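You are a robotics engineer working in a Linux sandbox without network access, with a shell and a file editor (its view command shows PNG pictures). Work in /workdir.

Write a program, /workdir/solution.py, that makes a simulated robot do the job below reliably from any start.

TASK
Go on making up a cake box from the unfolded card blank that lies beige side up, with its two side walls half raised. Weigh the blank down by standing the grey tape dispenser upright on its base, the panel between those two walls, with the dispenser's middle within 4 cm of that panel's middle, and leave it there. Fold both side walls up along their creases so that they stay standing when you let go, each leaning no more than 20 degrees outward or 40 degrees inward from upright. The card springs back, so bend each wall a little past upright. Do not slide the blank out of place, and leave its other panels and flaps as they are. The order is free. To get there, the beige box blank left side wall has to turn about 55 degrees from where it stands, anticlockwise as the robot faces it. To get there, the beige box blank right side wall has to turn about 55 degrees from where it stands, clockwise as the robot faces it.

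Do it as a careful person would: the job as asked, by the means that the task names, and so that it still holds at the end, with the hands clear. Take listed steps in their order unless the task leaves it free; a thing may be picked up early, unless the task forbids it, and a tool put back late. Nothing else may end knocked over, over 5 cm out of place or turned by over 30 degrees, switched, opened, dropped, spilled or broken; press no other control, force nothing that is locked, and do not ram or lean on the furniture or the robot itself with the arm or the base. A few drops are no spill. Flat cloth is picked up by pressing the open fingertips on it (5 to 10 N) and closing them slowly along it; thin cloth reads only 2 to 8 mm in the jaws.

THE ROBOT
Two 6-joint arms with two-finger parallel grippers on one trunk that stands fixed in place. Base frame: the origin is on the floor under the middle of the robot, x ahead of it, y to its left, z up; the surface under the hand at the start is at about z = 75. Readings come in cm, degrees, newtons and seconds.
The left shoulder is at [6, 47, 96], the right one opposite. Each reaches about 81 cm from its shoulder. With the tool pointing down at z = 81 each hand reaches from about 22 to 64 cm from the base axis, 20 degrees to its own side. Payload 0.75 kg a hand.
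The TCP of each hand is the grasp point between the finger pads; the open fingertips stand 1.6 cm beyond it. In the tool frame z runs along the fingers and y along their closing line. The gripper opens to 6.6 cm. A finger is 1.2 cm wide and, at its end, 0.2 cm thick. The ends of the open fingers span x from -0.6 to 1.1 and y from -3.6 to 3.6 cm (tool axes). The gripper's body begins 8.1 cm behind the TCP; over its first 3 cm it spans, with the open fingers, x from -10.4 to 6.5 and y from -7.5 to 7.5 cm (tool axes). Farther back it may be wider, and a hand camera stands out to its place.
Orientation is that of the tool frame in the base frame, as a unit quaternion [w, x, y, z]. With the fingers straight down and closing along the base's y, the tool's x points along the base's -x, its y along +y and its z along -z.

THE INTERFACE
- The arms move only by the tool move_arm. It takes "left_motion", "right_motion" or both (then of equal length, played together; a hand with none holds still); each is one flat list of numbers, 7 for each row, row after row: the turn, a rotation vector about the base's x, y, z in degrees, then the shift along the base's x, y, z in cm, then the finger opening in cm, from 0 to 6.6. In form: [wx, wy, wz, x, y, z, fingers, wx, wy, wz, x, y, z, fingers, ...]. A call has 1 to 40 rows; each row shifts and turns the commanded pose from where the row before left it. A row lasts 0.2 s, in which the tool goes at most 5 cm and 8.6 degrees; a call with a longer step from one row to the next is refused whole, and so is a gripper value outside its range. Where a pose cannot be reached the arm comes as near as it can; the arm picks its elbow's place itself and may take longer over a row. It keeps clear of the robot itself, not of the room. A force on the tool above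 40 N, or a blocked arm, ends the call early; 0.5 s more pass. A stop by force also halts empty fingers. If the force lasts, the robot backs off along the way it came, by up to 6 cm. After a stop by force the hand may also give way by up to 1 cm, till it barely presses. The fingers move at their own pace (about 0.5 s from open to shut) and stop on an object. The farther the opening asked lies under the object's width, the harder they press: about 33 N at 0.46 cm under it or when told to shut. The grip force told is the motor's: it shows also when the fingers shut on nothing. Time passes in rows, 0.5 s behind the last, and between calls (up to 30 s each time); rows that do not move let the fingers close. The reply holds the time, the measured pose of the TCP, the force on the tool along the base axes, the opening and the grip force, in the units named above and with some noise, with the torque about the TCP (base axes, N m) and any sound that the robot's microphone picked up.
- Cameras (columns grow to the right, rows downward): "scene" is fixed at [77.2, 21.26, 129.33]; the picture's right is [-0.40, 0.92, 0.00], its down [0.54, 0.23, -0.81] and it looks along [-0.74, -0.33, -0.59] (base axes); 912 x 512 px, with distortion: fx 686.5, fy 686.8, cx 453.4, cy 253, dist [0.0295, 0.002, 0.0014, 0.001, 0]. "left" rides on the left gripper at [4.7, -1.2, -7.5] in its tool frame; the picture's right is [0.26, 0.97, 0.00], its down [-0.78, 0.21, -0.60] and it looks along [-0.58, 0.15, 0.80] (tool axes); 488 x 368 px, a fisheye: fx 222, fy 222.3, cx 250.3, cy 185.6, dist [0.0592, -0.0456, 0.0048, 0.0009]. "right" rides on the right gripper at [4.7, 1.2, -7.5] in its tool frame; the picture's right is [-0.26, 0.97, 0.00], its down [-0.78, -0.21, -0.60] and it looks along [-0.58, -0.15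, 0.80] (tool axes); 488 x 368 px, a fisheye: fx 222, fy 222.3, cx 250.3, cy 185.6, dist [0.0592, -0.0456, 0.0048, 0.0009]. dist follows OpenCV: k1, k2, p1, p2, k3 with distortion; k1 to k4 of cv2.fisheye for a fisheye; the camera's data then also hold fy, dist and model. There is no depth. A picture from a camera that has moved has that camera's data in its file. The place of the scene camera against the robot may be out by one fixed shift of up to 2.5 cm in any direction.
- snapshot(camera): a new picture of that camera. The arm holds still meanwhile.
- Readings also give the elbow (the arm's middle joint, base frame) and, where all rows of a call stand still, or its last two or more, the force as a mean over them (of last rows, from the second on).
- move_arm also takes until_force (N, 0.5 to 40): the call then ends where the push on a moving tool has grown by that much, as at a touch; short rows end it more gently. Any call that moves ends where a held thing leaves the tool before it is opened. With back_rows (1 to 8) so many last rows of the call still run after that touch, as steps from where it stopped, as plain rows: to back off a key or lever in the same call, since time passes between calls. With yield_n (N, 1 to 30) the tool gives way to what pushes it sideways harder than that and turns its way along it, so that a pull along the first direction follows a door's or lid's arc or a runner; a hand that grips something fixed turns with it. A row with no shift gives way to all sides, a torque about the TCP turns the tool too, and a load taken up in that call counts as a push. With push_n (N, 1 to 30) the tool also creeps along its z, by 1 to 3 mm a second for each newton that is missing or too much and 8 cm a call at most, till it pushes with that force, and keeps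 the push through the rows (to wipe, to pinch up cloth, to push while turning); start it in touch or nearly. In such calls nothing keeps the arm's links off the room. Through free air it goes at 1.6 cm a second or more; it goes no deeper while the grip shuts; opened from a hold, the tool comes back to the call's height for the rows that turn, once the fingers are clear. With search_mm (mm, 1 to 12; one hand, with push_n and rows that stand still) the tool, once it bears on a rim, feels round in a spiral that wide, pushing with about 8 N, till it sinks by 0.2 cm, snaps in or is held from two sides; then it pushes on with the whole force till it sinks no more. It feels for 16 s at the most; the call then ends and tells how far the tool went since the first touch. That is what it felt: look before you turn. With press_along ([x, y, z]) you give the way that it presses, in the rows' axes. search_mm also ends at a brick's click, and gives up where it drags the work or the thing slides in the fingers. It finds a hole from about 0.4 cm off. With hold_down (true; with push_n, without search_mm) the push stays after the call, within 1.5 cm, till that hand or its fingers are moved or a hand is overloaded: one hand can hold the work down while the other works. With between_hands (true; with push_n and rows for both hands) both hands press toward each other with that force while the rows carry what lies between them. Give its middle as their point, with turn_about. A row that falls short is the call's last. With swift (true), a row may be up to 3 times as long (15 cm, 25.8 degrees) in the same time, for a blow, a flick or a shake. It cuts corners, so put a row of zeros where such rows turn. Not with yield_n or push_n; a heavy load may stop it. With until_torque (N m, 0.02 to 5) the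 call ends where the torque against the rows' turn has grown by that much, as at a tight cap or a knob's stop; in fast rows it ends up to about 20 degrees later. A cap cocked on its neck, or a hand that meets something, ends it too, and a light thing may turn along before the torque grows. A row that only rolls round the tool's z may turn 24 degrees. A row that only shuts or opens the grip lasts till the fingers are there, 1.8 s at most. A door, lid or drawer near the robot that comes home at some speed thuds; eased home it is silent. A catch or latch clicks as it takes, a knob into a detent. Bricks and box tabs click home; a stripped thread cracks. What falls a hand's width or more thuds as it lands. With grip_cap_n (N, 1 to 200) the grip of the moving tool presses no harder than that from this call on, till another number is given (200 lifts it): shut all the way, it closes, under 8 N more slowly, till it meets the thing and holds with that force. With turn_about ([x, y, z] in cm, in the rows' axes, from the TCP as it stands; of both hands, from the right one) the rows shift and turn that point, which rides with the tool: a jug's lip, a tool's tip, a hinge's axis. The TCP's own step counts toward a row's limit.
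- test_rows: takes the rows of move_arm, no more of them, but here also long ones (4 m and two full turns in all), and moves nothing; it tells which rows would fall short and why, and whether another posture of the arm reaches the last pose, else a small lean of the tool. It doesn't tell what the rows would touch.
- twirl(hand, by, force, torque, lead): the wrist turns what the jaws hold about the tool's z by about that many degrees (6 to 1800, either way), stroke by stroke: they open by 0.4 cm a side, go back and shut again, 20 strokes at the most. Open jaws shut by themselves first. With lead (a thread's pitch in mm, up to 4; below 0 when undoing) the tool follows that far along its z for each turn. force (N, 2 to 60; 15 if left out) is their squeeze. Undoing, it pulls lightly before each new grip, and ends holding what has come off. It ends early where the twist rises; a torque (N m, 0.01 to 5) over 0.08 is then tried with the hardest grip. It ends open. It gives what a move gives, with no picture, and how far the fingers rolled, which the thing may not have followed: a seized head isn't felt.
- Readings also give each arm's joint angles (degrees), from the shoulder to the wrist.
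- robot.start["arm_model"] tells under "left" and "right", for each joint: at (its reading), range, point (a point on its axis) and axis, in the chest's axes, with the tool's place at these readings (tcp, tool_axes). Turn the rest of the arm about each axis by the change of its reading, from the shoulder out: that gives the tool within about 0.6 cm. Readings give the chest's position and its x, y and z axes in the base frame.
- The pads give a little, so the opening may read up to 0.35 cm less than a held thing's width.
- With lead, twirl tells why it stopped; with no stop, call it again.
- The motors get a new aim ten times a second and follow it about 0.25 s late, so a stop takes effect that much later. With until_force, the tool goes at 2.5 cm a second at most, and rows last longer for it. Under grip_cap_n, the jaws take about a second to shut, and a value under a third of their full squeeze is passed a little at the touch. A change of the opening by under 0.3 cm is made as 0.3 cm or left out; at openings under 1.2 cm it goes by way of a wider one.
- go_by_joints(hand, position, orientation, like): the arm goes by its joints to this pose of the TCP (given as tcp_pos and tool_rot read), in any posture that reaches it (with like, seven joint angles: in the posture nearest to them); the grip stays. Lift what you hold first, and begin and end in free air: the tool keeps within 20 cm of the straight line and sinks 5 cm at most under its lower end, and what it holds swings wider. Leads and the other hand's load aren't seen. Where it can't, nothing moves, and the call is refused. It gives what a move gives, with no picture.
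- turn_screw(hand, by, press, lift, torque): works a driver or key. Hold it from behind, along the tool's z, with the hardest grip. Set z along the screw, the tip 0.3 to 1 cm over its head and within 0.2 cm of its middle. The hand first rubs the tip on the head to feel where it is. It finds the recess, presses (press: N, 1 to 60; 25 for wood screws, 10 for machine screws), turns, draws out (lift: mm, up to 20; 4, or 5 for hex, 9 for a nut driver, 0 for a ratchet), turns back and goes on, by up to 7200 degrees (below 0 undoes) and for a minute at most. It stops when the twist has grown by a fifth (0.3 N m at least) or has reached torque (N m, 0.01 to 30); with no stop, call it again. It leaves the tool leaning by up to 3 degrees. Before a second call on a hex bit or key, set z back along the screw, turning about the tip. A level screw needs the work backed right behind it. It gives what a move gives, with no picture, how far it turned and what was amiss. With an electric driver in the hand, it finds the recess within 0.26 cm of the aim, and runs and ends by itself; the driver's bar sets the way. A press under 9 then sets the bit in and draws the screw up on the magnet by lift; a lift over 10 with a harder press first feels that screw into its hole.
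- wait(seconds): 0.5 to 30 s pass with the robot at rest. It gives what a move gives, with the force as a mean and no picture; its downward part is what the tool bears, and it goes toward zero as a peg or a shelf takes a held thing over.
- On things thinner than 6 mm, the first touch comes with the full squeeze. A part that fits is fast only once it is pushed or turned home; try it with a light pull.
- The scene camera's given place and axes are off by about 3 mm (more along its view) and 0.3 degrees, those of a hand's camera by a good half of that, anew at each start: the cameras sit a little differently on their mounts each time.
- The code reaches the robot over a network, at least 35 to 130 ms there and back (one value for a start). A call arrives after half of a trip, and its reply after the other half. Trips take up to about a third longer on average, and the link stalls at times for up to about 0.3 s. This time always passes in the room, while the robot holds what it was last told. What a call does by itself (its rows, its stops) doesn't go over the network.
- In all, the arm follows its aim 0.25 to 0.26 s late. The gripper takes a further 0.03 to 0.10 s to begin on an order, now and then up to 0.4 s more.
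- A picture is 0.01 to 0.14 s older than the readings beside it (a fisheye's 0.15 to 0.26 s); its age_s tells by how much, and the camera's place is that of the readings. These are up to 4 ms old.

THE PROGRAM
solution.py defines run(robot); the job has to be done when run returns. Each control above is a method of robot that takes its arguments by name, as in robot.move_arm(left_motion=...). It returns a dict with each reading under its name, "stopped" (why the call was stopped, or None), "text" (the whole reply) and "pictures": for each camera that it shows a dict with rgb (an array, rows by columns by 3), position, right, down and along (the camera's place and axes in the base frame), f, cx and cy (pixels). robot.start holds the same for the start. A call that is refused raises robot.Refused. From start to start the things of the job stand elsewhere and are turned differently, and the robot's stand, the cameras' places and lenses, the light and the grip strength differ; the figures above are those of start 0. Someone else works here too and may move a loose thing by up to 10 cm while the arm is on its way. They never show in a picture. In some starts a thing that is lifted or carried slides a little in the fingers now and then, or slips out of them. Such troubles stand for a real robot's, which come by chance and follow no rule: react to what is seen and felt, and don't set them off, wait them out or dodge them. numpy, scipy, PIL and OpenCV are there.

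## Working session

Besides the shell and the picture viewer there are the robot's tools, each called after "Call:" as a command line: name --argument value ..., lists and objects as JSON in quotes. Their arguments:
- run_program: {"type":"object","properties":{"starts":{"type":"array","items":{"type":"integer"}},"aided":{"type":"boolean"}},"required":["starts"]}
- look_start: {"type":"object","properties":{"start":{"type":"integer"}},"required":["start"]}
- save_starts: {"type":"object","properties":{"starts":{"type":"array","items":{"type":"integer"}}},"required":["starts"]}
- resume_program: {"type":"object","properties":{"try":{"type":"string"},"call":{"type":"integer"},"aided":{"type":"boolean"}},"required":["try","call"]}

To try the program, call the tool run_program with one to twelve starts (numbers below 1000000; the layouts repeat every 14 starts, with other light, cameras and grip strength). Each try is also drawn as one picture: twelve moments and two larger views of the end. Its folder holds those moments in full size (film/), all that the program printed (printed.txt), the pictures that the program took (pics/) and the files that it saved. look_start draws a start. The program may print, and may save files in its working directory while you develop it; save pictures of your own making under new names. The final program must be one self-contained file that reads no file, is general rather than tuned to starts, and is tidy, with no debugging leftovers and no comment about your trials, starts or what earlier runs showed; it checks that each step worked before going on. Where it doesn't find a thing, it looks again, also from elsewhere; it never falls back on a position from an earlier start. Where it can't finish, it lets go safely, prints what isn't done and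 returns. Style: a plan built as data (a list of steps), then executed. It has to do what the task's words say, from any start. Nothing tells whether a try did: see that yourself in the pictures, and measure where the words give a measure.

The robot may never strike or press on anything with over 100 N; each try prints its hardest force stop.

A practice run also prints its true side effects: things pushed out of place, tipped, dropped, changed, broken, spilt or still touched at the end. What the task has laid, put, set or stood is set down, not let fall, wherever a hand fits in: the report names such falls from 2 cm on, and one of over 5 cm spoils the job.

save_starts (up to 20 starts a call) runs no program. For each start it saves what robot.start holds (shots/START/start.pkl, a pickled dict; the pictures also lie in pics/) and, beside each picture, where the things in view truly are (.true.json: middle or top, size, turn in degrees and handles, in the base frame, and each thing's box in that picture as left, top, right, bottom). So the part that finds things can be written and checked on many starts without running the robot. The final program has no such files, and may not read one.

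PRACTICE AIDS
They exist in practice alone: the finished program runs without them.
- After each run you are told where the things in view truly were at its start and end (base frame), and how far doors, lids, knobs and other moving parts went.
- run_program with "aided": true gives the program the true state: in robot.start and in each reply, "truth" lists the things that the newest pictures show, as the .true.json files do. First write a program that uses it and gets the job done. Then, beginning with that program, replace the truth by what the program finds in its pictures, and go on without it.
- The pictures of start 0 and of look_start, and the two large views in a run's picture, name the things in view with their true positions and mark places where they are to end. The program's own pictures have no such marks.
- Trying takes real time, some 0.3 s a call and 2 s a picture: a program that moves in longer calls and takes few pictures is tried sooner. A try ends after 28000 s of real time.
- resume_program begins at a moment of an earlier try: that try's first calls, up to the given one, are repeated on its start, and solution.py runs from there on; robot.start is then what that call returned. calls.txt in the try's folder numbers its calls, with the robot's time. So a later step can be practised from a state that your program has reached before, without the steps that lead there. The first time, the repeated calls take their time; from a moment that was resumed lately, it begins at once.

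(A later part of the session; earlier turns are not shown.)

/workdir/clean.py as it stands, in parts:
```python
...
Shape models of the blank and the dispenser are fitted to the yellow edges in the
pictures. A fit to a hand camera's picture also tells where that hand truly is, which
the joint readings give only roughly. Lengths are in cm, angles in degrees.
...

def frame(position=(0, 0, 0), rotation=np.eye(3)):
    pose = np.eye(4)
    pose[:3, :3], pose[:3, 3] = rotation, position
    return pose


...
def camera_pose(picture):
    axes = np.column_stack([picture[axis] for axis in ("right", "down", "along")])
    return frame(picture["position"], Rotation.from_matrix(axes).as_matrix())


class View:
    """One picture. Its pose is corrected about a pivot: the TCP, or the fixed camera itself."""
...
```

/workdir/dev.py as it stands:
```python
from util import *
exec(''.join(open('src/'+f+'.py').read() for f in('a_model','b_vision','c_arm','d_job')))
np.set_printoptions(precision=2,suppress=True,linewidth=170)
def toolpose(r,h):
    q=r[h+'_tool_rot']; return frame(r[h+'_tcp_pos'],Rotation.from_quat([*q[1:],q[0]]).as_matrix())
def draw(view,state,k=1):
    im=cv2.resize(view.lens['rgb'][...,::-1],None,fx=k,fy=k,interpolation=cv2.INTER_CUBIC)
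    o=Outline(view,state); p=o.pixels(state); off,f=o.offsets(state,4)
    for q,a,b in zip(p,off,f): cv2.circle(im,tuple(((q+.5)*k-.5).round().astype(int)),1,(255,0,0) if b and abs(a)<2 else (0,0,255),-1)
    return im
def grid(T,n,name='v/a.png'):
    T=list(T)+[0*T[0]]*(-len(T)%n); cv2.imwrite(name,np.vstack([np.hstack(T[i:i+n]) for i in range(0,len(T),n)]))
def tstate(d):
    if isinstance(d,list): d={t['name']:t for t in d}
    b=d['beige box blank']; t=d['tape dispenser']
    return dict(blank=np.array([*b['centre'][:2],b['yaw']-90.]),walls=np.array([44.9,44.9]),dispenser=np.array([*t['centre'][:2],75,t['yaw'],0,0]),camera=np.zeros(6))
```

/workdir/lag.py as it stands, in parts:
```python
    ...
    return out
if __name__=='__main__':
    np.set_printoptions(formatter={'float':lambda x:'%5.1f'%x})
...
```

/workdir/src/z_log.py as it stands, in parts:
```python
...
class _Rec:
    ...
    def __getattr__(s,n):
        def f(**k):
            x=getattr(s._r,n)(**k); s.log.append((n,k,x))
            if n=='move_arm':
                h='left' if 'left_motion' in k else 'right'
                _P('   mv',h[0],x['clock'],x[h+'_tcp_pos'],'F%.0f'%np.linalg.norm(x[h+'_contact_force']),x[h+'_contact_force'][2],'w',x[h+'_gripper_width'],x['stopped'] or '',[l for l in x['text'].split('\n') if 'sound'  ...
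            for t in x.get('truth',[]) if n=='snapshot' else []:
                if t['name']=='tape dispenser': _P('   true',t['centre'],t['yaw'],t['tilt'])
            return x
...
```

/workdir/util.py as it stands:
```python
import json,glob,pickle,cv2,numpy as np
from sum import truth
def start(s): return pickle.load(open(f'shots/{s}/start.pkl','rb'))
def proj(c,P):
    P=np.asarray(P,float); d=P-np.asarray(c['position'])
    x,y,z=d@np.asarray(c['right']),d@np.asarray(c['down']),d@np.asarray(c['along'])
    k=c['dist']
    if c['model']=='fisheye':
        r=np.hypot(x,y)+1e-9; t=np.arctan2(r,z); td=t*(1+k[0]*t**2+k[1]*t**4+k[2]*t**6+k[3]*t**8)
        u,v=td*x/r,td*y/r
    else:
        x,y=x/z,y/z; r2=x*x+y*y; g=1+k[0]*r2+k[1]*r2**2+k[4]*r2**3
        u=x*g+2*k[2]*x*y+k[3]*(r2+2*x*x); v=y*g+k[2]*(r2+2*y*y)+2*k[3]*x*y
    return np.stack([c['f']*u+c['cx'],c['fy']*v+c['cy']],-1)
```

Call:
run_program --starts '[4,6]' --aided true

```text
start 4: the program ran to its end; ended at 215 s after 134 calls; force stops 7, the hardest at 40 N; side effects: none; picture: runs/009_start4/film.png
truly, at the start (base frame, cm): tape dispenser middle [43.6, -19.1, 78.6], turned -55.0 degrees; beige box blank middle [46.8, 5.1, 75.0], turned 90.0 degrees; beige box blank left side wall middle [46.8, -4.2, 77.4], turned to 44.9 degrees (shut 90.0, open 0.0); beige box blank right side wall middle [46.8, 14.4, 77.4], turned to 44.9 degrees (shut 90.0, open 0.0); beige box blank right front hook flap middle [37.0, 15.5, 76.4], turned to 10.5 degrees (shut 90.0, open 0.0); beige box blank front wall middle [37.4, 5.1, 75.7], turned to 11.5 degrees (shut 90.0, open 0.0); beige box blank right back hook flap middle [56.8, 15.5, 75.6], turned to 8.6 degrees (shut 90.0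, open 0.0); beige box blank left front hook flap middle [36.9, -5.3, 76.2], turned to 6.5 degrees (shut 90.0, open 0.0); beige box blank back wall middle [56.2, 5.1, 75.0], turned to -0.0 degrees (shut 90.0, open 0.0); beige box blank right dust flap middle [65.6, 9.7, 75.7], turned to 163.6 degrees (shut 90.0, open 0.0); top green box blank tuck flap middle [59.8, 36.3, 75.8], turned to -0.1 degrees (shut 90.0, open 0.0); green box blank tuck flap middle [59.5, 36.9, 75.4], turned to 0.0 degrees (shut 90.0, open 0.0); beige box blank left back hook flap middle [56.8, -5.3, 75.4], turned to 5.6 degrees (shut 90.0, open 0.0); top green box blank left dust flap middle [67.0, 27.5, 75.8], turned to 0.0 degrees (shut 90.0, open 0.0); beige box blank lid middle [65.6, 5.1, 75.0], turned to 0.0 degrees (shut 90.0, open 0.0); beige box blank left dust flap middle [65.6, 0.4, 75.7], turned to 163.6 degrees (shut 90.0, open 0.0)
truly, at the end (base frame, cm): tape dispenser middle [31.8, -12.8, 78.6], turned 134.0 degrees; beige box blank middle [47.3, 6.3, 75.0], turned 87.0 degrees; beige box blank left side wall middle [46.8, -3.0, 77.4], turned to 44.7 degrees (shut 90.0, open 0.0); beige box blank right side wall middle [47.8, 15.6, 77.4], turned to 44.7 degrees (shut 90.0, open 0.0); beige box blank left front hook flap middle [36.9, -3.6, 76.2], turned to 6.6 degrees (shut 90.0, open 0.0); beige box blank front wall middle [38.0, 6.8, 75.7], turned to 11.0 degrees (shut 90.0, open 0.0); beige box blank left back hook flap middle [56.8, -4.7, 75.4], turned to 5.7 degrees (shut 90.0, open 0.0); ink pad middle [54.9, -50.5, 75.7], turned -90.0 degrees; order card middle [55.0, -35.0, 75.0], turned -88.0 degrees; beige box blank right front hook flap middle [38.0, 17.2,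 76.4], turned to 10.7 degrees (shut 90.0, open 0.0); beige box blank back wall middle [56.8, 5.8, 75.0], turned to -0.0 degrees (shut 90.0, open 0.0); ink pad lid middle [62.1, -50.5, 75.2], turned to 180.0 degrees (shut 0.0, open 180.0); marker pen middle [58.0, -62.0, 75.9], turned -2.0 degrees; beige box blank left dust flap middle [65.9, 0.6, 75.7], turned to 163.3 degrees (shut 90.0, open 0.0); round sticker middle [69.6, -43.5, 75.1], turned -90.0 degrees; round sticker middle [69.6, -47.3, 75.1], turned -90.0 degrees
truly, parts that move: beige box blank left side wall turns from 90 (shut) to 0 (open) degrees: 44.9 at the start, 44.7 to 44.9 on the way, 44.7 at the end; beige box blank right side wall turns from 90 (shut) to 0 (open) degrees: 44.9 at the start, 44.6 to 44.9 on the way, 44.7 at the end; beige box blank right front hook flap turns from 90 (shut) to 0 (open) degrees: 10.5 at the start, 10.5 to 10.7 on the way, 10.7 at the end; beige box blank front wall turns from 90 (shut) to 0 (open) degrees: 11.5 at the start, 11 to 11.5 on the way, 11 at the end; beige box blank right back hook flap turns from 90 (shut) to 0 (open) degrees: 8.6 at the start, 8.6 to 8.7 on the way, 8.7 at the end; beige box blank left front hook flap turns from 90 (shut) to 0 (open) degrees: 6.5 at the start, 6.4 to 6.9 on the way, 6.6 at the end; beige box blank back wall turns from 90 (shut) to 0 (open) degrees: -0 at the start, -0 to -0 on the way, -0 at the end; beige box blank right dust flap turns from 90 (shut) to 0 (open) degrees: 163.6 at the start, 163.6 to 163.6 on the way, 163.6 at the end
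stand the dispenser on the base: the left arm was stopped: stopped in row 4 (left hand): the force on the tool passed its limit at 40 N (the readings are from after the stop); the commanded pose is now the measured one
stand the dispenser on the base: the left arm was stopped: stopped in row 3 (left hand): the force on the tool passed its limit at 40 N (the readings are from after the stop); the commanded pose is now the measured one
stand the dispenser on the base: the left arm was stopped: stopped in row 3 (left hand): the force on the tool passed its limit at 40 N (the readings are from after the stop); the commanded pose is now the measured one
stand the dispenser on the base: the left arm was stopped: stopped in row 3 (left hand): the force on the tool passed its limit at 40 N (the readings are from after the stop); the commanded pose is now the measured one
stand the dispenser on the base: the left arm was stopped: stopped in row 3 (left hand): the force on the tool passed its limit at 40 N (the readings are from after the stop); the commanded pose is now the measured one
stand the dispenser on the base: the left arm was stopped: stopped in row 3 (left hand): the force on the tool passed its limit at 40 N (the readings are from after the stop); the commanded pose is now the measured one
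stand the dispenser on the base: the left arm was stopped: stopped in row 4 (left hand): the force on the tool passed its limit at 40 N (the readings are from after the stop); the commanded pose is now the measured one
stand the dispenser on the base: the dispenser is not where it was seen
Not done: stand the dispenser on the base; fold up the side wall on the robot's right; fold up the side wall on the robot's left; check the result with the hands clear

start 6: the program ran to its end; ended at 203 s after 147 calls; force stops 8, the hardest at 40 N; side effects: tape dispenser is still touched; tape dispenser does not stay where it was left; picture: runs/009_start6/film.png
truly, at the start (base frame, cm): tape dispenser middle [42.4, -19.6, 78.6], turned -76.0 degrees; beige box blank middle [43.9, 16.6, 75.0], turned 90.0 degrees; beige box blank left side wall middle [43.9, 7.3, 77.4], turned to 44.9 degrees (shut 90.0, open 0.0); beige box blank right side wall middle [43.9, 25.9, 77.4], turned to 44.9 degrees (shut 90.0, open 0.0); beige box blank right front hook flap middle [34.1, 27.0, 76.4], turned to 10.5 degrees (shut 90.0, open 0.0); beige box blank left front hook flap middle [34.0, 6.2, 76.2], turned to 6.5 degrees (shut 90.0, open 0.0); beige box blank front wall middle [34.5, 16.6, 75.7], turned to 11.5 degrees (shut 90.0, open 0.0); beige box blank left back hook flap middle [53.9, 6.2, 75.4], turned to 5.6 degrees (shut 90.0, open 0.0); beige box blank right back hook flap middle [53.9, 27.0, 75.6], turned to 8.6 degrees (shut 90.0, open 0.0); order card middle [55.0, -30.0, 75.0], turned -88.0 degrees; beige box blank back wall middle [53.3, 16.6, 75.0], turned to -0.0 degrees (shut 90.0, open 0.0); beige box blank left dust flap middle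 [62.7, 11.9, 75.7], turned to 163.6 degrees (shut 90.0, open 0.0); top green box blank tuck flap middle [59.8, 41.3, 75.8], turned to -0.1 degrees (shut 90.0, open 0.0); beige box blank right dust flap middle [62.7, 21.3, 75.7], turned to 163.6 degrees (shut 90.0, open 0.0); green box blank tuck flap middle [59.5, 42.0, 75.4], turned to 0.0 degrees (shut 90.0, open 0.0); green box blank tuck flap middle [60.1, 42.6, 75.6], turned to -0.0 degrees (shut 90.0, open 0.0)
truly, at the end (base frame, cm): tape dispenser middle [48.4, -11.7, 82.2], turned -84.0 degrees; beige box blank middle [43.9, 16.6, 75.0], turned 90.0 degrees; beige box blank left side wall middle [43.9, 7.3, 77.4], turned to 44.9 degrees (shut 90.0, open 0.0); beige box blank right side wall middle [43.9, 25.9, 77.4], turned to 44.9 degrees (shut 90.0, open 0.0); beige box blank left back hook flap middle [53.9, 6.2, 75.4], turned to 5.6 degrees (shut 90.0, open 0.0); order card middle [55.0, -30.0, 75.0], turned -88.0 degrees; beige box blank left front hook flap middle [34.0, 6.2, 76.2], turned to 6.5 degrees (shut 90.0, open 0.0); rubber stamp middle [70.0, -27.0, 78.9], turned -90.0 degrees; beige box blank right front hook flap middle [34.1, 27.0, 76.4], turned to 10.5 degrees (shut 90.0, open 0.0); beige box blank left dust flap middle [62.7, 11.9, 75.7], turned to 163.6 degrees (shut 90.0, open 0.0); desk fan speed dial middle [76.5, -4.0, 79.7], turned to 0.0 degrees (shut 0.0, open 120.0); beige box blank back wall middle [53.3, 16.6, 75.0], turned to -0.0 degrees (shut 90.0, open 0.0); beige box blank front wall middle [34.5, 16.6, 75.7], turned to 11.5 degrees (shut 90.0, open 0.0); beige box blank lid middle [62.7, 16.6, 75.0], turned to 0.0 degrees (shut 90.0, open 0.0); green box blank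 tuck flap middle [59.5, 42.0, 75.4], turned to 0.0 degrees (shut 90.0, open 0.0); top green box blank tuck flap middle [59.8, 41.3, 75.8], turned to -0.1 degrees (shut 90.0, open 0.0)
truly, parts that move: beige box blank left side wall turns from 90 (shut) to 0 (open) degrees: 44.9 at the start, 44.9 to 44.9 on the way, 44.9 at the end; beige box blank right side wall turns from 90 (shut) to 0 (open) degrees: 44.9 at the start, 44.9 to 44.9 on the way, 44.9 at the end; beige box blank right front hook flap turns from 90 (shut) to 0 (open) degrees: 10.5 at the start, 10.5 to 10.5 on the way, 10.5 at the end; beige box blank left front hook flap turns from 90 (shut) to 0 (open) degrees: 6.5 at the start, 6.5 to 6.5 on the way, 6.5 at the end; beige box blank front wall turns from 90 (shut) to 0 (open) degrees: 11.5 at the start, 11.5 to 11.5 on the way, 11.5 at the end; beige box blank left back hook flap turns from 90 (shut) to 0 (open) degrees: 5.6 at the start, 5.6 to 5.6 on the way, 5.6 at the end; beige box blank right back hook flap turns from 90 (shut) to 0 (open) degrees: 8.6 at the start, 8.6 to 8.6 on the way, 8.6 at the end; beige box blank back wall turns from 90 (shut) to 0 (open) degrees: -0 at the start, -0 to -0 on the way, -0 at the end
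stand the dispenser on the base: the dispenser is not where it was seen
stand the dispenser on the base: the right arm was stopped: stopped in row 2 (right hand): the force on the tool passed its limit at 40 N (the readings are from after the stop); the commanded pose is now the measured one
stand the dispenser on the base: the right arm was stopped: stopped in row 3 (right hand): the force on the tool passed its limit at 40 N (the readings are from after the stop); the commanded pose is now the measured one
stand the dispenser on the base: the right arm was stopped: stopped in row 3 (right hand): the force on the tool passed its limit at 40 N (the readings are from after the stop); the commanded pose is now the measured one
stand the dispenser on the base: the right arm was stopped: stopped in row 2 (right hand): the force on the tool passed its limit at 40 N (the readings are from after the stop); the commanded pose is now the measured one
stand the dispenser on the base: the right arm was stopped: stopped in row 3 (right hand): the force on the tool passed its limit at 40 N (the readings are from after the stop); the commanded pose is now the measured one
stand the dispenser on the base: the right arm was stopped: stopped in row 2 (right hand): the force on the tool passed its limit at 40 N (the readings are from after the stop); the commanded pose is now the measured one
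stand the dispenser on the base: the right arm was stopped: stopped in row 3 (right hand): the force on the tool passed its limit at 40 N (the readings are from after the stop); the commanded pose is now the measured one
let go: the right arm was stopped: stopped in row 2 (right hand): the force on the tool passed its limit at 40 N (the readings are from after the stop); the commanded pose is now the measured one
Not done: stand the dispenser on the base; fold up the side wall on the robot's right; fold up the side wall on the robot's left; check the result with the hands clear
```

```bash
cd /workdir && cat > show.sh <<'E'
sed -e 's/stopped in row \([0-9]*\) ([a-z]* hand): the force on the tool passed.*/STOP\1/' -e 's/array//g' runs/$1/out.txt | awk -v a=$2 -v b=$3 '$1>=a && $1<=b' | awk '{if($2=="miss"){ $1=""; printf "%s",$0} else printf "\n%s",$0}' | tr -s ' ' | cut -c1-190; echo
E
sh show.sh 009_start4 10 62; sh show.sh 009_start6 8 50
```

```text
10 mv r 31.6 [43.6, -19.39, 87.11] F7 6.0 w 6.6 miss [-0.52 -1.73 -0.14 -0.15 -0.07 0.57] span 47.4
11 true [43.6, -19.1, 78.6] -55.0 0
11 look r [ 0.27 -0.34 -2.8 0.06 -0.06 0.04] [(35, 1.0), (0, 0.0), (0, 0.0), (62, 1.0)] rel [ 0.22 -0.15 12.09]
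12 mv r 33.5 [43.56, -19.18, 84.17] F15 2.5 w 6.6 miss [-0.17 0.05 -0.44 -0.06 -0.07 0.08] span 47.6
13 true [43.6, -19.1, 78.6] -55.0 0
13 look r [-0. -0.62 -2.8 0.01 -0.15 -0.06] [(25, 1.0), (0, 0.0), (0, 0.0), (55, 1.0)] rel [ 0.02 -0.05 9.1 ]
14 mv r 35.3 [43.45, -19.19, 82.1] F8 5.9 w 6.6 miss [-0. 0.01 0.33 -0.17 -0.11 -0.08] span 47.2
15 true [43.6, -19.1, 78.6] -55.0 0
15 look r [ 0.17 -0.93 -2.9 -0.02 -0.15 -0.04] [(19, 1.0), (0, 0.0), (0, 0.0), (48, 1.0)] rel [-0.02 -0.13 6.98]
16 mv r 37.2 [43.41, -19.25, 79.28] F8 4.1 w 6.6 miss [-0.31 0.2 -0.18 -0.15 -0.14 -0.18] span 47.1
17 mv r 38.6 [43.58, -19.2, 77.78] F6 4.7 w 6.6 miss [-0.11 0.09 -0.08 0.02 -0.09 0.12] span 47.2
18 mv r 40.1 [43.62, -19.18, 77.77] F8 6.5 w 5.77 
18 carry ('right', ([ 31.93, -13.04, 75. , 135.37, 0. , 0. ]))
19 mv r 41.5 [43.56, -19.26, 78.86] F17 -16.9 w 5.77 miss [-0.54 0.86 -0. -0.06 -0.08 -0.9 ] span 47.5
20 mv r 42.9 [43.55, -19.26, 81.68] F20 -15.0 w 5.77 miss [-0.06 0.07 -0. -0.07 -0.08 -0.08] span 47.4
21 mv r 44.4 [42.23, -18.16, 81.85] F24 -12.0 w 5.77 miss [ 0.15 -0.21 0.03 0.07 0.22 0.09] span 46.9
22 mv r 46.0 [40.72, -17.68, 81.89] F24 -11.6 w 5.77 miss [ 0.6 0.09 0.02 0.03 -0.1 0.13] span 46.0
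23 mv r 47.5 [39.25, -16.75, 81.76] F24 -12.2 w 5.77 miss [0.24 0.29 0.15 0.02 0.04 0. ] span 45.6
24 mv r 49.1 [37.86, -16.05, 81.71] F23 -11.7 w 5.77 miss [-0. 0.56 -0.07 0.09 -0.06 -0.05] span 45.2
25 mv r 50.6 [36.26, -15.17, 81.9] F21 -12.2 w 5.77 miss [-0.1 0.11 0.2 -0.05 0.02 0.14] span 44.6
26 mv r 52.2 [34.9, -14.41, 81.78] F23 -11.6 w 5.77 miss [-0.33 0.19 -0.19 0.05 -0.01 0.02] span 44.3
27 mv r 53.8 [33.36, -13.53, 81.78] F21 -11.2 w 5.77 miss [-0.63 0.38 -0.16 -0.02 0.07 0.02] span 44.1
28 mv r 55.3 [31.89, -12.86, 81.7] F23 -11.8 w 5.77 miss [-0.38 -0.07 -0.14 -0.03 -0.06 -0.06] span 43.5
28 set_down ('right', ([ 31.93, -13.04, 75. , 135.37, 0. , 0. ]))
29 true [31.9, -12.8, 82.5] 136.0 2
29 hold [-0.17 0.2 -3.53 -0.13 -0.02 -0.01] [ 31.99 -13.05 79.06 135.44 -1.96 0.63] tcp in disp [0.38 0.03 2.6 ] [-0.03 0. -1. ]
30 mv r 56.9 [31.86, -12.82, 81.14] F4 0.6 w 5.77 miss [ 0.44 -0.31 0. 0.09 -0.05 0.53] span 43.0
31 true [31.8, -12.8, 82.0] 136.0 0
31 hold [ 0.25 0.33 -2.91 -0.12 -0.07 0.01] [ 32.14 -12.96 78.55 136. -0.58 -1.72] tcp in disp [0.35 0.09 2.61] [-0.03 0.02 -1. ]
32 mv r 58.7 [31.66, -12.91, 78.62] F15 -1.0 w 5.77 miss [-0.35 0.23 0.02 -0.09 -0.13 0.03] span 43.3
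33 mv r 59.4 [31.65, -12.92, 78.27] F14 0.1 w 5.77 
34 mv r 60.2 [31.72, -12.86, 77.95] F12 0.0 w 5.77 
35 mv r 60.9 [31.74, -12.86, 77.84] F15 3.8 w 5.77 
36 mv r 61.7 [31.77, -12.81, 77.83] F20 10.7 w 5.8 
36 touch [ 31.95 -13.07 75.23 135.4 0. 0.2 ]
37 mv r 63.2 [31.94, -12.55, 77.73] F8 4.5 w 6.6 
38 mv r 65.4 [31.8, -12.64, 80.94] F10 -9.2 w 6.6 miss [-0.53 0.49 -0.01 -0.14 -0.09 -0.29] span 43.7
39 mv r 67.4 [31.94, -12.41, 89.16] F9 -8.5 w 6.6 miss [ 0.06 -0.16 -0.25 0.14 0.23 0.17] span 45.6
40 true [31.7, -12.8, 78.6] 135.0 0
40 look r [ 0.5 0.32 -2.84 -0.21 0.04 -0.09] [(97, 0.98), (33, 1.0), (4, 1.0), (61, 0.98)] rel [ 0.37 -0.45 14.06]
41 mv r 75.7 [36.14, -43.85, 97.49] F10 -9.6 w 6.6 miss [ 2.5 -1.1 0.39 -0.07 0.19 0.4 ] span 36.7
41 pick_up ('left', ([ 0. , 0. , 2.6, -0. , 40. , 180. ]))
42 mv l 81.9 [31.84, -12.38, 85.09] F9 5.8 w 6.6 miss [ 1.66 -0.46 -0.23 0.01 0.57 -1.45] span 53.9
43 true [31.7, -12.8, 78.6] 135.0 0
43 look l [ 2.28 0.09 -0.34 1.22 0.64 -0.47] [(130, 0.99), (21, 0.95), (0, 0.0), (55, 1.0)] rel [-0.01 -1.69 9.52]
44 mv l 84.0 [30.61, -13.86, 85.15] F18 -1.4 w 6.6 miss [-0.41 -0.26 0.38 0.03 -0.31 0.56] span 53.6
45 true [31.7, -12.8, 78.6] 135.0 0
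45 look l [ 2.38 -0.21 -0.11 1.3 0.59 -0.42] [(121, 1.0), (23, 0.96), (0, 0.0), (48, 0.87)] rel [-0.36 0.17 9.6 ]
46 mv l 86.2 [30.32, -13.34, 82.36] F8 4.7 w 6.6 miss [ 0.07 -0.1 0.01 -0.15 0.15 -0.19] span 52.9
47 true [31.7, -12.8, 78.6] 135.0 0
47 look l [ 2.69 0.21 -0.11 1.3 0.58 -0.35] [(56, 0.98), (11, 0.92), (0, 0.0), (37, 0.61)] rel [ 0.18 -0.01 6.9 ]
48 mv l 88.1 [30.49, -13.2, 79.41] F5 5.2 w 6.6 miss [ 0.48 -0.03 0.22 0.07 0.26 -0.37] span 52.9
49 mv l 89.4 [30.52, -13.52, 78.32] F19 7.3 w 6.6 miss [-0.09 0.01 -0.03 0.1 -0.06 0.34] span 53.1
50 mv l 91.0 [30.48, -13.63, 78.33] F16 8.3 w 5.77 
50 carry ('left', ([ 48.82, 5.07, 75.08, -179.63, 0. , 0. ]))
51 mv l 92.3 [30.35, -13.24, 78.44] F21 -17.6 w 5.77 miss [ 1.38 1. 0.69 -0.15 0.4 -1.85] span 53.2
52 mv l 93.5 [30.31, -13.02, 78.57] F5 0.2 w 5.77 STOP4
52 carry ('left', ([ 31.72, -12.89, 75.03, 135.04, 0.1 , -0.03]))
53 mv l 94.5 [30.14, -12.61, 78.36] F29 -10.8 w 5.8 miss [ 1.14 0.36 -0.22 -0.1 0.32 -1.93] span 52.5
54 mv l 95.8 [29.79, -11.99, 78.48] F5 -1.5 w 5.77 STOP3
54 carry ('left', ([ 31.72, -12.89, 75.03, 135.04, 0.1 , -0.03]))
55 mv l 96.8 [29.66, -11.68, 78.33] F29 -12.7 w 5.8 miss [ 0.87 0.5 0.14 -0.08 0.14 -1.96] span 51.5
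56 mv l 98.2 [29.45, -10.84, 78.44] F3 -0.6 w 5.77 STOP3
56 carry ('left', ([ 31.72, -12.89, 75.03, 135.04, 0.1 , -0.03]))
57 mv l 99.1 [29.33, -10.4, 78.31] F29 -13.6 w 5.8 miss [ 1.16 0.62 0.04 -0.07 0.24 -1.98] span 50.2
58 mv l 100.2 [29.24, -9.77, 78.46] F4 1.3 w 5.77 STOP3
58 carry ('left', ([ 31.72, -12.89, 75.03, 135.04, 0.1 , -0.03]))
59 mv l 101.2 [29.13, -9.47, 78.31] F29 -14.2 w 5.77 miss [ 1.01 0.34 -0.12 -0.06 0.13 -1.98] span 49.2
60 mv l 102.4 [28.94, -8.93, 78.48] F4 -0.7 w 5.77 STOP3
60 carry ('left', ([ 31.72, -12.89, 75.03, 135.04, 0.1 , -0.03]))
61 mv l 103.3 [28.79, -8.62, 78.3] F27 -12.5 w 5.77 miss [ 1.36 0.51 -0.27 -0.11 0.17 -1.99] span 48.3
62 mv l 104.5 [28.59, -7.88, 78.36] F5 -1.3 w 5.77 STOP3
62 carry ('left', ([ 31.72, -12.89, 75.03, 135.04, 0.1 , -0.03]))


8 true [42.4, -19.6, 78.6] -76.0 0
9 true [42.4, -19.6, 78.6] -76.0 0
9 cal ('right',) [-0.22 -0.15 0.36] [-0.01 1.1 0.01 -0.02 0.07 -0.02] [43.85 16.59 -0.12]
9 pick_up ('right', ([ 0. , 0. , 2.6, 180. , 0. , 180. ]))
10 mv r 31.5 [42.27, -19.65, 87.28] F6 6.1 w 6.59 miss [-1.45 -1.79 -0.58 -0.06 -0.05 0.63] span 46.3
11 true [43.1, -18.7, 78.6] -76.0 0
11 look r [-0.91 1.08 -0.26 -0.05 -0.04 -0.02] [(0, 0.0), (0, 0.0), (0, 0.0), (44, 1.0)] rel [ 0.2 -0.14 12.22]
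12 mv r 33.2 [42.31, -19.3, 84.19] F6 5.9 w 6.59 miss [-0.11 -0.07 -0.04 -0.05 0.14 0.04] span 45.9
13 true [47.4, -12.2, 78.6] -79.0 0
14 mv r 35.2 [42.44, -19.32, 88.74] F9 -8.8 w 6.59 miss [-0.18 0.67 -0.01 0.1 0.01 -0.28] span 47.2
15 true [47.4, -12.2, 78.6] -79.0 0
15 survey {'walls': ([45., 45.]), 'blank': ([43.81, 16.58, -0.11]), 'dispenser': ([ 47.26, -12.17, 75.01, -79.59, 0.02, 0.01])}
15 pick_up ('right', ([ 0. , 0. , 2.6, -0. , 12. , 180. ]))
16 mv r 48.3 [47.3, -12.24, 86.63] F6 4.8 w 6.59 miss [ 1.67 2.15 -0. -0.01 -0.12 -0. ] span 52.8
17 true [47.4, -12.2, 78.6] -79.0 0
17 look r [ 0.26 1.56 0.15 -0.16 0.05 0.09] [(133, 0.98), (20, 0.45), (43, 1.0), (62, 1.0)] rel [-0.07 -0.09 11.68]
18 mv r 50.0 [47.29, -12.22, 84.1] F7 5.9 w 6.59 miss [-0.14 -0.15 0.36 -0.06 0.02 0.06] span 52.2
19 true [47.4, -12.2, 78.6] -79.0 0
19 look r [ 0.15 1.64 0.01 -0.13 0.06 0.11] [(139, 0.99), (28, 0.62), (44, 0.98), (63, 0.94)] rel [-0.08 -0.09 9.15]
20 mv r 51.5 [47.37, -12.32, 82.12] F7 6.0 w 6.59 miss [-0.03 0.25 -0.41 -0. -0.06 0.09] span 51.9
21 true [47.4, -12.2, 78.6] -79.0 0
21 look r [ 0.14 1.55 0.09 -0.07 0.05 0.11] [(141, 0.99), (17, 0.36), (43, 1.0), (60, 0.9)] rel [ 0.03 -0. 7.15]
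22 mv r 53.4 [47.4, -12.46, 79.3] F6 5.4 w 6.59 miss [ 0.56 -0.05 -0.1 0.05 -0.23 -0.04] span 51.5
23 mv r 54.9 [47.28, -12.2, 77.64] F14 4.8 w 6.59 miss [-0.15 -0.26 0.46 -0.07 0.03 0.1 ] span 51.6
24 mv r 56.5 [47.31, -12.2, 77.63] F24 5.5 w 5.79 
24 carry ('right', ([ 30.77, -3.4 , 75. , -45.11, 0. , 0. ]))
25 mv r 57.8 [46.95, -12.5, 78.07] F20 -15.4 w 5.79 miss [-0.92 0.75 0.04 -0.37 -0.31 -1.52] span 51.6
26 mv r 59.0 [46.77, -12.59, 79.2] F34 -27.7 w 5.79 miss [-1.76 2.59 0.5 -0.55 -0.4 -2.39] span 52.2
27 mv r 59.9 [46.4, -12.64, 78.87] F20 -3.4 w 5.79 STOP2
27 carry ('right', ([ 47.28, -12.17, 75.05, -79.16, 0.19, 0.23]))
28 mv r 61.1 [45.62, -13.32, 77.96] F7 -0.7 w 5.79 STOP3
28 carry ('right', ([ 47.28, -12.17, 75.05, -79.16, 0.19, 0.23]))
29 mv r 62.0 [45.08, -13.8, 77.71] F27 -12.1 w 5.79 miss [-1.42 1.64 0.32 -0.39 -0.36 -1.88] span 49.8
30 mv r 63.2 [45.16, -13.7, 80.86] F20 -16.0 w 5.79 miss [-0.85 0.94 -0.17 -0.31 -0.26 -0.73] span 49.7
31 mv r 64.5 [47.58, -12.07, 82.36] F23 -3.4 w 5.79 miss [ 0.68 -0.88 0.39 0.3 0.13 0.72] span 51.9
31 set_down ('right', ([ 47.28, -12.17, 75.05, -79.16, 0.19, 0.23]))
32 true [47.6, -12.2, 83.3] -79.0 2
32 hold [-0.1 1.4 -0.13 -0.29 -0.17 0.2 ] [ 47.37 -11.97 79.61 -77.58 5.51 0.52] tcp in disp [-0.09 -0.14 2.97] [-0.11 0.02 -0.99]
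33 mv r 65.8 [47.45, -11.94, 80.84] F22 -2.8 w 5.79 miss [ 0.15 -0.05 -0.26 0.04 0.01 0.02] span 52.5
34 true [47.4, -12.0, 81.8] -80.0 4
34 hold [-0.22 1.45 -0.4 -0.33 -0.29 0.3 ] [ 47.17 -12.22 78.09 -78.76 0.98 -0.22] tcp in disp [-0.08 -0.1 3.04] [-0.1 0.03 -0.99]
35 mv r 67.3 [47.45, -12.03, 78.63] F3 0.5 w 5.79 miss [ 0.16 0.02 -0.04 -0.04 -0.19 -0.15] span 52.3
36 mv r 68.1 [47.5, -12.03, 78.38] F3 1.0 w 5.79 
37 mv r 68.8 [47.5, -12.02, 78.23] F3 1.9 w 5.79 
38 mv r 69.6 [47.54, -12.01, 77.89] F5 2.9 w 5.79 
39 mv r 70.3 [47.56, -12.04, 77.73] F8 6.2 w 5.79 
40 mv r 71.0 [47.58, -12.03, 77.73] F14 11.3 w 5.79 
41 mv r 71.8 [47.59, -12.03, 77.71] F17 13.7 w 5.79 
41 touch [ 47.4 -12.36 74.98 -79.28 0.32 0.56]
42 mv r 74.0 [47.58, -12.02, 77.72] F3 -0.3 w 6.59 
43 mv r 76.5 [47.75, -11.59, 80.56] F9 -8.5 w 6.59 miss [ 0.26 -0.24 0.31 0.17 0.43 -0.66] span 52.7
44 mv r 78.5 [47.97, -11.37, 88.67] F9 -8.4 w 6.59 miss [ 0.09 -0.07 -0. 0.22 0.22 -0.03] span 54.2
45 true [47.7, -12.2, 78.6] -81.0 0
45 survey {'walls': ([45., 45.]), 'blank': ([43.81, 16.64, -0.13]), 'dispenser': ([ 47.6 , -12.12, 75.02, -80.88, 0.06, -0.03])}
45 pick_up ('right', ([ 0. , 0. , 2.6, -0. , 12. , 180. ]))
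46 mv r 84.1 [48.08, -11.94, 86.95] F9 4.1 w 6.59 miss [ 0.25 -0.44 -0.82 0.15 -0.1 0.63] span 53.2
47 true [47.7, -12.2, 78.6] -81.0 0
47 look r [-0.06 1.45 0.22 -0.07 0.1 0.06] [(137, 0.98), (25, 0.62), (41, 0.95), (50, 1.0)] rel [-0.21 0.45 11.97]
48 mv r 86.0 [47.6, -12.39, 83.83] F7 6.0 w 6.59 miss [ 0.18 0.29 0.21 -0.05 -0.2 -0.25] span 52.3
49 true [47.7, -12.2, 78.6] -81.0 0
49 look r [ 0.07 1.79 0.12 -0.03 0.21 0.08] [(136, 0.98), (34, 0.72), (44, 0.98), (63, 0.94)] rel [ 0.08 -0.11 8.87]
50 mv r 87.5 [47.58, -12.37, 81.99] F6 4.4 w 6.59 miss [-0.27 -0.09 0.26 -0.1 -0.12 -0.08] span 51.9
```

```bash
cd /workdir && python3 lag.py runs/009_start6 | awk '($1>=23 && $1<=31) || ($1>=53 && $1<=63)'; echo; python3 lag.py runs/009_start4 | awk '($1>=18&&$1<=21)||($1>=49 && $1<=70)'; python3 - <<'E'
import pickle
for run,ids in (('009_start6',range(24,31)),('009_start4',[19,20,50,51,52,53,63,64,65,66])):
    L=pickle.load(open(f'/workdir/runs/{run}/log.pkl','rb'))
    for i in ids:
        n,k,r=L[i]
        if n!='move_arm': continue
        h='left' if 'left_motion' in k else 'right'
        import numpy as np
        print(i,np.reshape(k[h+'_motion'],(-1,7))[:,5].round(1),r[h+'_tcp_pos'],r[h+'_contact_force'],r[h+'_torque'],r[h+'_joint angles'])
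E
```

```text
 23 r 52   dq [  0.6   2.0  -0.5  -0.7  -1.3   0.2] lag  0.66  0.71  0.52 -1.34 -3.23  0.99
 24 r 52 L dq [ -0.0   0.1  -0.0   0.0   0.0  -0.0] lag  0.68  0.65  0.60 -1.33 -3.27  1.01
 25 r 52 L dq [  0.1  -0.6   0.0  -0.7   1.8   0.7] lag  0.60 -2.94  0.02 -1.10 -1.99  0.89
 26 r 52 L dq [ -0.1  -0.3  -1.9  -0.1   4.2   0.3] lag  0.56 -5.75  0.56 -1.18 -2.94  1.19
 29 r 50 L dq [ -0.0  -2.1   4.8   0.5  -4.5  -1.5] lag -0.07 -2.35  0.61  0.23 -0.42  0.09
 30 r 50 L dq [  0.0  -3.6   0.2  -0.4   2.5   1.1] lag -0.09 -2.91  0.20  0.25 -0.15 -0.27
 31 r 52 L dq [ -0.2   2.3  -7.3  -0.0   2.4   0.5] lag -0.13  0.03 -0.35  0.02 -0.11  0.33
 53 r 52   dq [ -0.0   1.7   1.1   0.5  -2.6  -0.8] lag  0.10  0.77  0.34 -0.27 -0.21  0.03
 54 r 52 L dq [ -0.1   0.2   0.0  -0.0   0.1   0.1] lag  0.15  0.62  0.35 -0.20 -0.30  0.04
 55 r 52 L dq [  0.2  -0.2  -1.0  -1.2   3.3   0.7] lag -0.03 -3.65  0.67  0.27 -0.74 -0.05
 57 r 51 L dq [  0.0  -1.1   4.4   0.5  -5.3  -1.6] lag  0.00 -2.28  0.16  0.13  0.38  0.37
 58 r 51 L dq [  0.0  -3.5  -0.3  -0.5   4.2   1.0] lag  0.04 -3.01 -0.21  0.12  0.12  0.46
 59 r 52 L dq [  0.1   0.4  -4.6   0.2   0.8   0.6] lag  0.14 -0.18 -0.03  0.42 -0.13  0.40
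 61 r 52 L dq [  0.2   2.0  -0.1  -0.1   0.2   0.1] lag  0.18  0.03 -0.40 -0.05  0.11  0.25
 63 r 52 L dq [  1.4   1.8  -0.2  -4.5  -2.7   4.2] lag  0.07  0.05 -0.44  0.25 -0.04  0.14

 18 r 47 L dq [  0.0   0.0  -0.0   0.1  -0.1  -0.0] lag -0.32  1.10 -1.08  0.92  0.04 -0.88
 19 r 47 L dq [ -0.0  -0.8  -1.0  -0.1   2.8   0.1] lag -0.26 -2.23 -1.44  0.81  0.34 -0.77
 20 r 47 L dq [  0.0  -3.5   0.2   0.0   2.5  -0.1] lag -0.18 -2.08 -1.10  0.77  0.55 -0.71
 21 r 47 L dq [  2.1  -1.0   1.5   0.0  -1.0 -21.8] lag -0.13 -2.16 -0.73  0.62  0.02 -0.83
 49 l 53   dq [ -0.0   1.5  -0.6  -1.8  -1.4   1.9] lag  0.34  0.99 -2.08  0.20  0.79  0.16
 50 l 53 L dq [  0.1   0.1   0.1  -0.7  -0.2   0.7] lag  0.21  0.87 -2.02  1.18  0.90 -0.78
 51 l 53 L dq [ -0.1  -0.4  -0.5   5.0   2.0  -4.5] lag  0.08 -2.99 -1.99  0.52  1.20 -0.72
 53 l 52 L dq [  0.2  -0.7   2.6  -5.0  -1.8   4.9] lag  0.19 -1.90  0.70  0.23  0.07 -0.43
 55 l 51 L dq [ -0.0  -1.0   3.5  -6.9  -3.6   7.9] lag -0.00 -2.25  0.74  0.18 -0.09 -0.83
 57 l 50 L dq [ -0.1  -1.2   3.9  -7.7  -3.9   8.9] lag  0.04 -2.17  0.60 -0.33 -0.14 -0.18
 59 l 49 L dq [ -0.0  -0.7   3.1  -8.0  -3.1   8.8] lag  0.01 -2.35  0.69  0.70 -0.02 -1.02
 61 l 48 L dq [ -0.0  -0.6   2.4  -6.0  -2.0   6.5] lag  0.03 -2.33  0.75 -0.34 -0.16  0.18
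 63 l 47 L dq [  0.0  -0.7   2.9  -9.2  -2.6   9.8] lag  0.05 -2.41  0.65  0.50  0.05 -0.63
 64 l 47 L dq [ -0.0  -3.7   0.3   6.8   2.3  -7.4] lag  0.16 -3.39  0.70  0.12  0.30  0.36
 65 l 53 L dq [ -0.5   8.5 -19.5  15.6   5.3 -17.8] lag -0.02 -0.47 -0.35 -0.32  0.37  0.66
 67 l 53 L dq [  0.0   1.6  -0.7  -1.1   0.2   0.9] lag  0.22 -0.38 -0.43 -0.69  0.16  0.43
 69 l 53 L dq [  0.5   1.1   0.7  -2.0  -0.9   1.5] lag  0.18 -0.28  0.48 -0.18 -0.09  0.37
 70 l 53 L dq [  0.0   0.4   0.0  -0.7  -0.3   0.7] lag  0.14 -0.28  0.44 -0.10 -0.08  0.26
24 [0. 0. 0. 0.] [47.31, -12.2, 77.63] [-18.3, -14.2, 5.5] [0.33, -0.42, -0.12] [36.6, 46.3, 0.0, 74.3, 11.9, 53.4, -71.4]
25 [1.1 1.1 2.  0. ] [46.95, -12.5, 78.07] [10.6, 7.7, -15.4] [0.28, -0.3, -0.03] [36.7, 45.7, 0.0, 74.2, 11.3, 55.3, -70.8]
26 [1.8 1.8 0. ] [46.77, -12.59, 79.2] [16.1, 11.9, -27.7] [0.15, -0.45, 0.0] [36.5, 45.5, 0.0, 72.2, 11.3, 59.6, -70.6]
27 [0.4 0.4 0.6 0.6 0. ] [46.4, -12.64, 78.87] [-15.1, -12.0, -3.4] [0.22, -0.32, -0.05] [36.8, 45.4, 0.0, 72.9, 11.2, 59.3, -71.0]
28 [1.3 1.3 0. ] [45.62, -13.32, 77.96] [-5.1, -4.7, -0.7] [0.21, -0.1, -0.04] [36.7, 44.9, 0.0, 76.0, 11.3, 57.4, -71.0]
29 [1.6 0. ] [45.08, -13.8, 77.71] [18.6, 14.8, -12.1] [-0.4, 0.16, 0.18] [36.7, 42.8, 0.0, 80.7, 11.8, 52.9, -72.5]
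30 [1.9 1.9 0. ] [45.16, -13.7, 80.86] [8.6, 7.5, -16.0] [0.27, -0.31, -0.08] [36.7, 39.2, 0.0, 80.8, 11.4, 55.4, -71.4]
19 [1. 1. 2. 0.] [43.56, -19.26, 78.86] [-0.3, -1.7, -16.9] [0.33, -0.34, -0.01] [36.3, 37.4, 0.0, 88.1, 0.4, 56.5, 88.3]
20 [-0.3  1.4  1.4  0. ] [43.55, -19.26, 81.68] [11.6, 7.7, -15.0] [0.27, -0.3, 0.0] [36.3, 33.9, 0.0, 88.2, 0.4, 59.1, 88.3]
50 [0. 0. 0. 0.] [30.48, -13.63, 78.33] [-3.3, 13.5, 8.3] [0.04, 0.37, -0.26] [73.3, 53.5, 0.0, 68.8, -45.1, 25.2, 65.0]
51 [1.3 1.3 2.  0. ] [30.35, -13.24, 78.44] [3.3, -11.3, -17.6] [-0.21, -0.1, -0.09] [73.2, 53.1, 0.0, 68.3, -40.1, 27.3, 60.5]
52 [-0.5  1.8  1.8  1.3  1.3  1.3  0. ] [30.31, -13.02, 78.57] [1.6, -4.8, 0.2] [0.33, 0.09, 0.25] [73.2, 52.7, 0.0, 68.5, -39.2, 28.0, 60.0]
53 [1.4 0. ] [30.14, -12.61, 78.36] [7.5, -25.5, -10.8] [0.21, 0.23, 0.36] [73.5, 51.9, 0.0, 71.2, -44.5, 26.1, 65.1]
63 [1.9 0. ] [28.44, -7.55, 78.26] [6.7, -21.2, -14.0] [0.24, 0.14, 0.45] [73.6, 43.6, 0.0, 88.9, -61.3, 20.4, 83.6]
64 [2. 2. 0.] [28.61, -7.44, 81.26] [5.4, -16.9, -16.6] [-0.26, 0.13, -0.23] [73.5, 39.8, 0.0, 89.1, -54.3, 22.7, 76.0]
65 [-1.6  0.2  0.2  0.2  0.2  0. ] [30.58, -13.49, 82.71] [-8.0, 25.5, -1.4] [-0.26, -0.06, -0.22] [73.0, 48.4, 0.0, 69.5, -38.5, 28.1, 57.9]
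```

```bash
cd /workdir && sh show.sh 009_start4 65 134 | grep -E "hold|true|touch|look" | tail -32; cat > vw.py <<'E'
from dev import *
import sys
def views(run):
    L=pickle.load(open(f'runs/{run}/log.pkl','rb')); S=pickle.load(open(f'runs/{run}/states.pkl','rb'))
    return L,S
def getview(L,i,me=None):
    n,k,r=L[i]; c=k['camera']; p=r['pictures'][c]
    if c=='scene': return View(p)
    mount=np.linalg.inv(toolpose(L[0][2],c))@camera_pose(L[0][2]['pictures'][c]); read=camera_pose(p)@np.linalg.inv(mount)
    w=[x[2][c+'_gripper_width'] for x in L[:i] if c+'_gripper_width' in x[2]][-1]
    v=View({**p,'position':p['position']-read[:3,:3]@(me[c][1] if me else np.zeros(3))},read,w); v.read=read; v.hand=c
    return v
if __name__=='__main__':
    L,S=views(sys.argv[1]); T=[]
    for i in map(int,sys.argv[2:]):
        c=L[i][1]['camera']; im=cv2.resize(L[i][2]['pictures'][c]['rgb'][...,::-1],(488,368)); cv2.putText(im,str(i),(5,20),0,.7,(0,255,255),2); T.append(im)
    grid(T,min(3,len(T)))
E
python3 vw.py 009_start4 45 47 66
```

```text
66 true [31.7, -12.7, 82.9] 135.0 1
66 hold [ 2.18 -0.18 -0.53 1.32 0.51 -0.44] [ 31.63 -12.85 79.29 135.19 0.49 0.89] tcp in disp [-0.31 -0.05 2.91] [-0.65 0. -0.76]
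68 true [31.9, -12.6, 81.6] 135.0 1
68 hold [ 1.25 -0.92 -2.54 1.35 -0.13 -0.69] [ 32.07 -13.27 77.67 135.32 0.92 0.74] tcp in disp [-0.22 0.18 3.01] [-0.65 0.02 -0.76]
75 touch [ 31.55 -13.16 74.69 134.52 0.9 -0.1 ]
79 true [31.5, -12.4, 78.6] 134.0 0
81 true [31.5, -12.4, 78.6] 134.0 0
83 true [31.5, -12.4, 78.6] 134.0 0
85 true [31.5, -12.4, 78.6] 134.0 0
88 true [31.5, -12.4, 78.6] 134.0 0
88 look l [ 2.34 0.09 0.15 1.24 0.47 -0.49] [(118, 0.98), (23, 0.96), (0, 0.0), (57, 1.0)] rel [ 0.63 -0.57 10.43]
90 true [31.5, -12.4, 78.6] 134.0 0
90 look l [ 2.32 -0.12 0.45 1.34 0.46 -0.43] [(107, 1.0), (23, 0.96), (0, 0.0), (50, 0.91)] rel [ 0.01 -0.07 9.06]
92 true [31.5, -12.4, 78.6] 134.0 0
92 look l [ 2.63 0.3 0.64 1.38 0.41 -0.32] [(56, 1.0), (12, 0.92), (0, 0.0), (34, 0.57)] rel [0.05 0.11 7.05]
101 true [31.7, -12.7, 82.6] 134.0 3
101 hold [ 2.12 0.35 1.04 1.41 0.38 -0.3 ] [ 31.84 -13.1 78.97 135.19 1.95 1.06] tcp in disp [-0.06 -0.04 2.56] [-0.63 -0.01 -0.78]
103 true [31.7, -12.3, 82.4] 135.0 2
103 hold [ 2.04 0.43 1.04 1.51 0.31 -0.28] [ 31.77 -12.69 78.86 135.83 1.39 0.1 ] tcp in disp [-0.19 -0.12 2.49] [-0.62 -0.01 -0.78]
116 touch [ 31.74 -13.24 75.08 135.29 2.6 1.38]
120 true [31.8, -12.8, 78.6] 134.0 0
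122 true [31.8, -12.8, 78.6] 134.0 0
124 true [31.8, -12.8, 78.6] 134.0 0
126 true [31.8, -12.8, 78.6] 134.0 0
129 true [31.8, -12.8, 78.6] 134.0 0
129 look l [ 2.59 -0.12 0.26 1.32 0.59 -0.48] [(131, 0.98), (29, 0.97), (0, 0.0), (59, 1.0)] rel [ 0.77 -0.36 9.79]
131 true [31.8, -12.8, 78.6] 134.0 0
131 look l [ 2.35 -0.09 0.16 1.33 0.49 -0.43] [(109, 1.0), (23, 0.96), (0, 0.0), (49, 0.89)] rel [0.07 0.06 8.84]
133 true [31.8, -12.8, 78.6] 134.0 0
```

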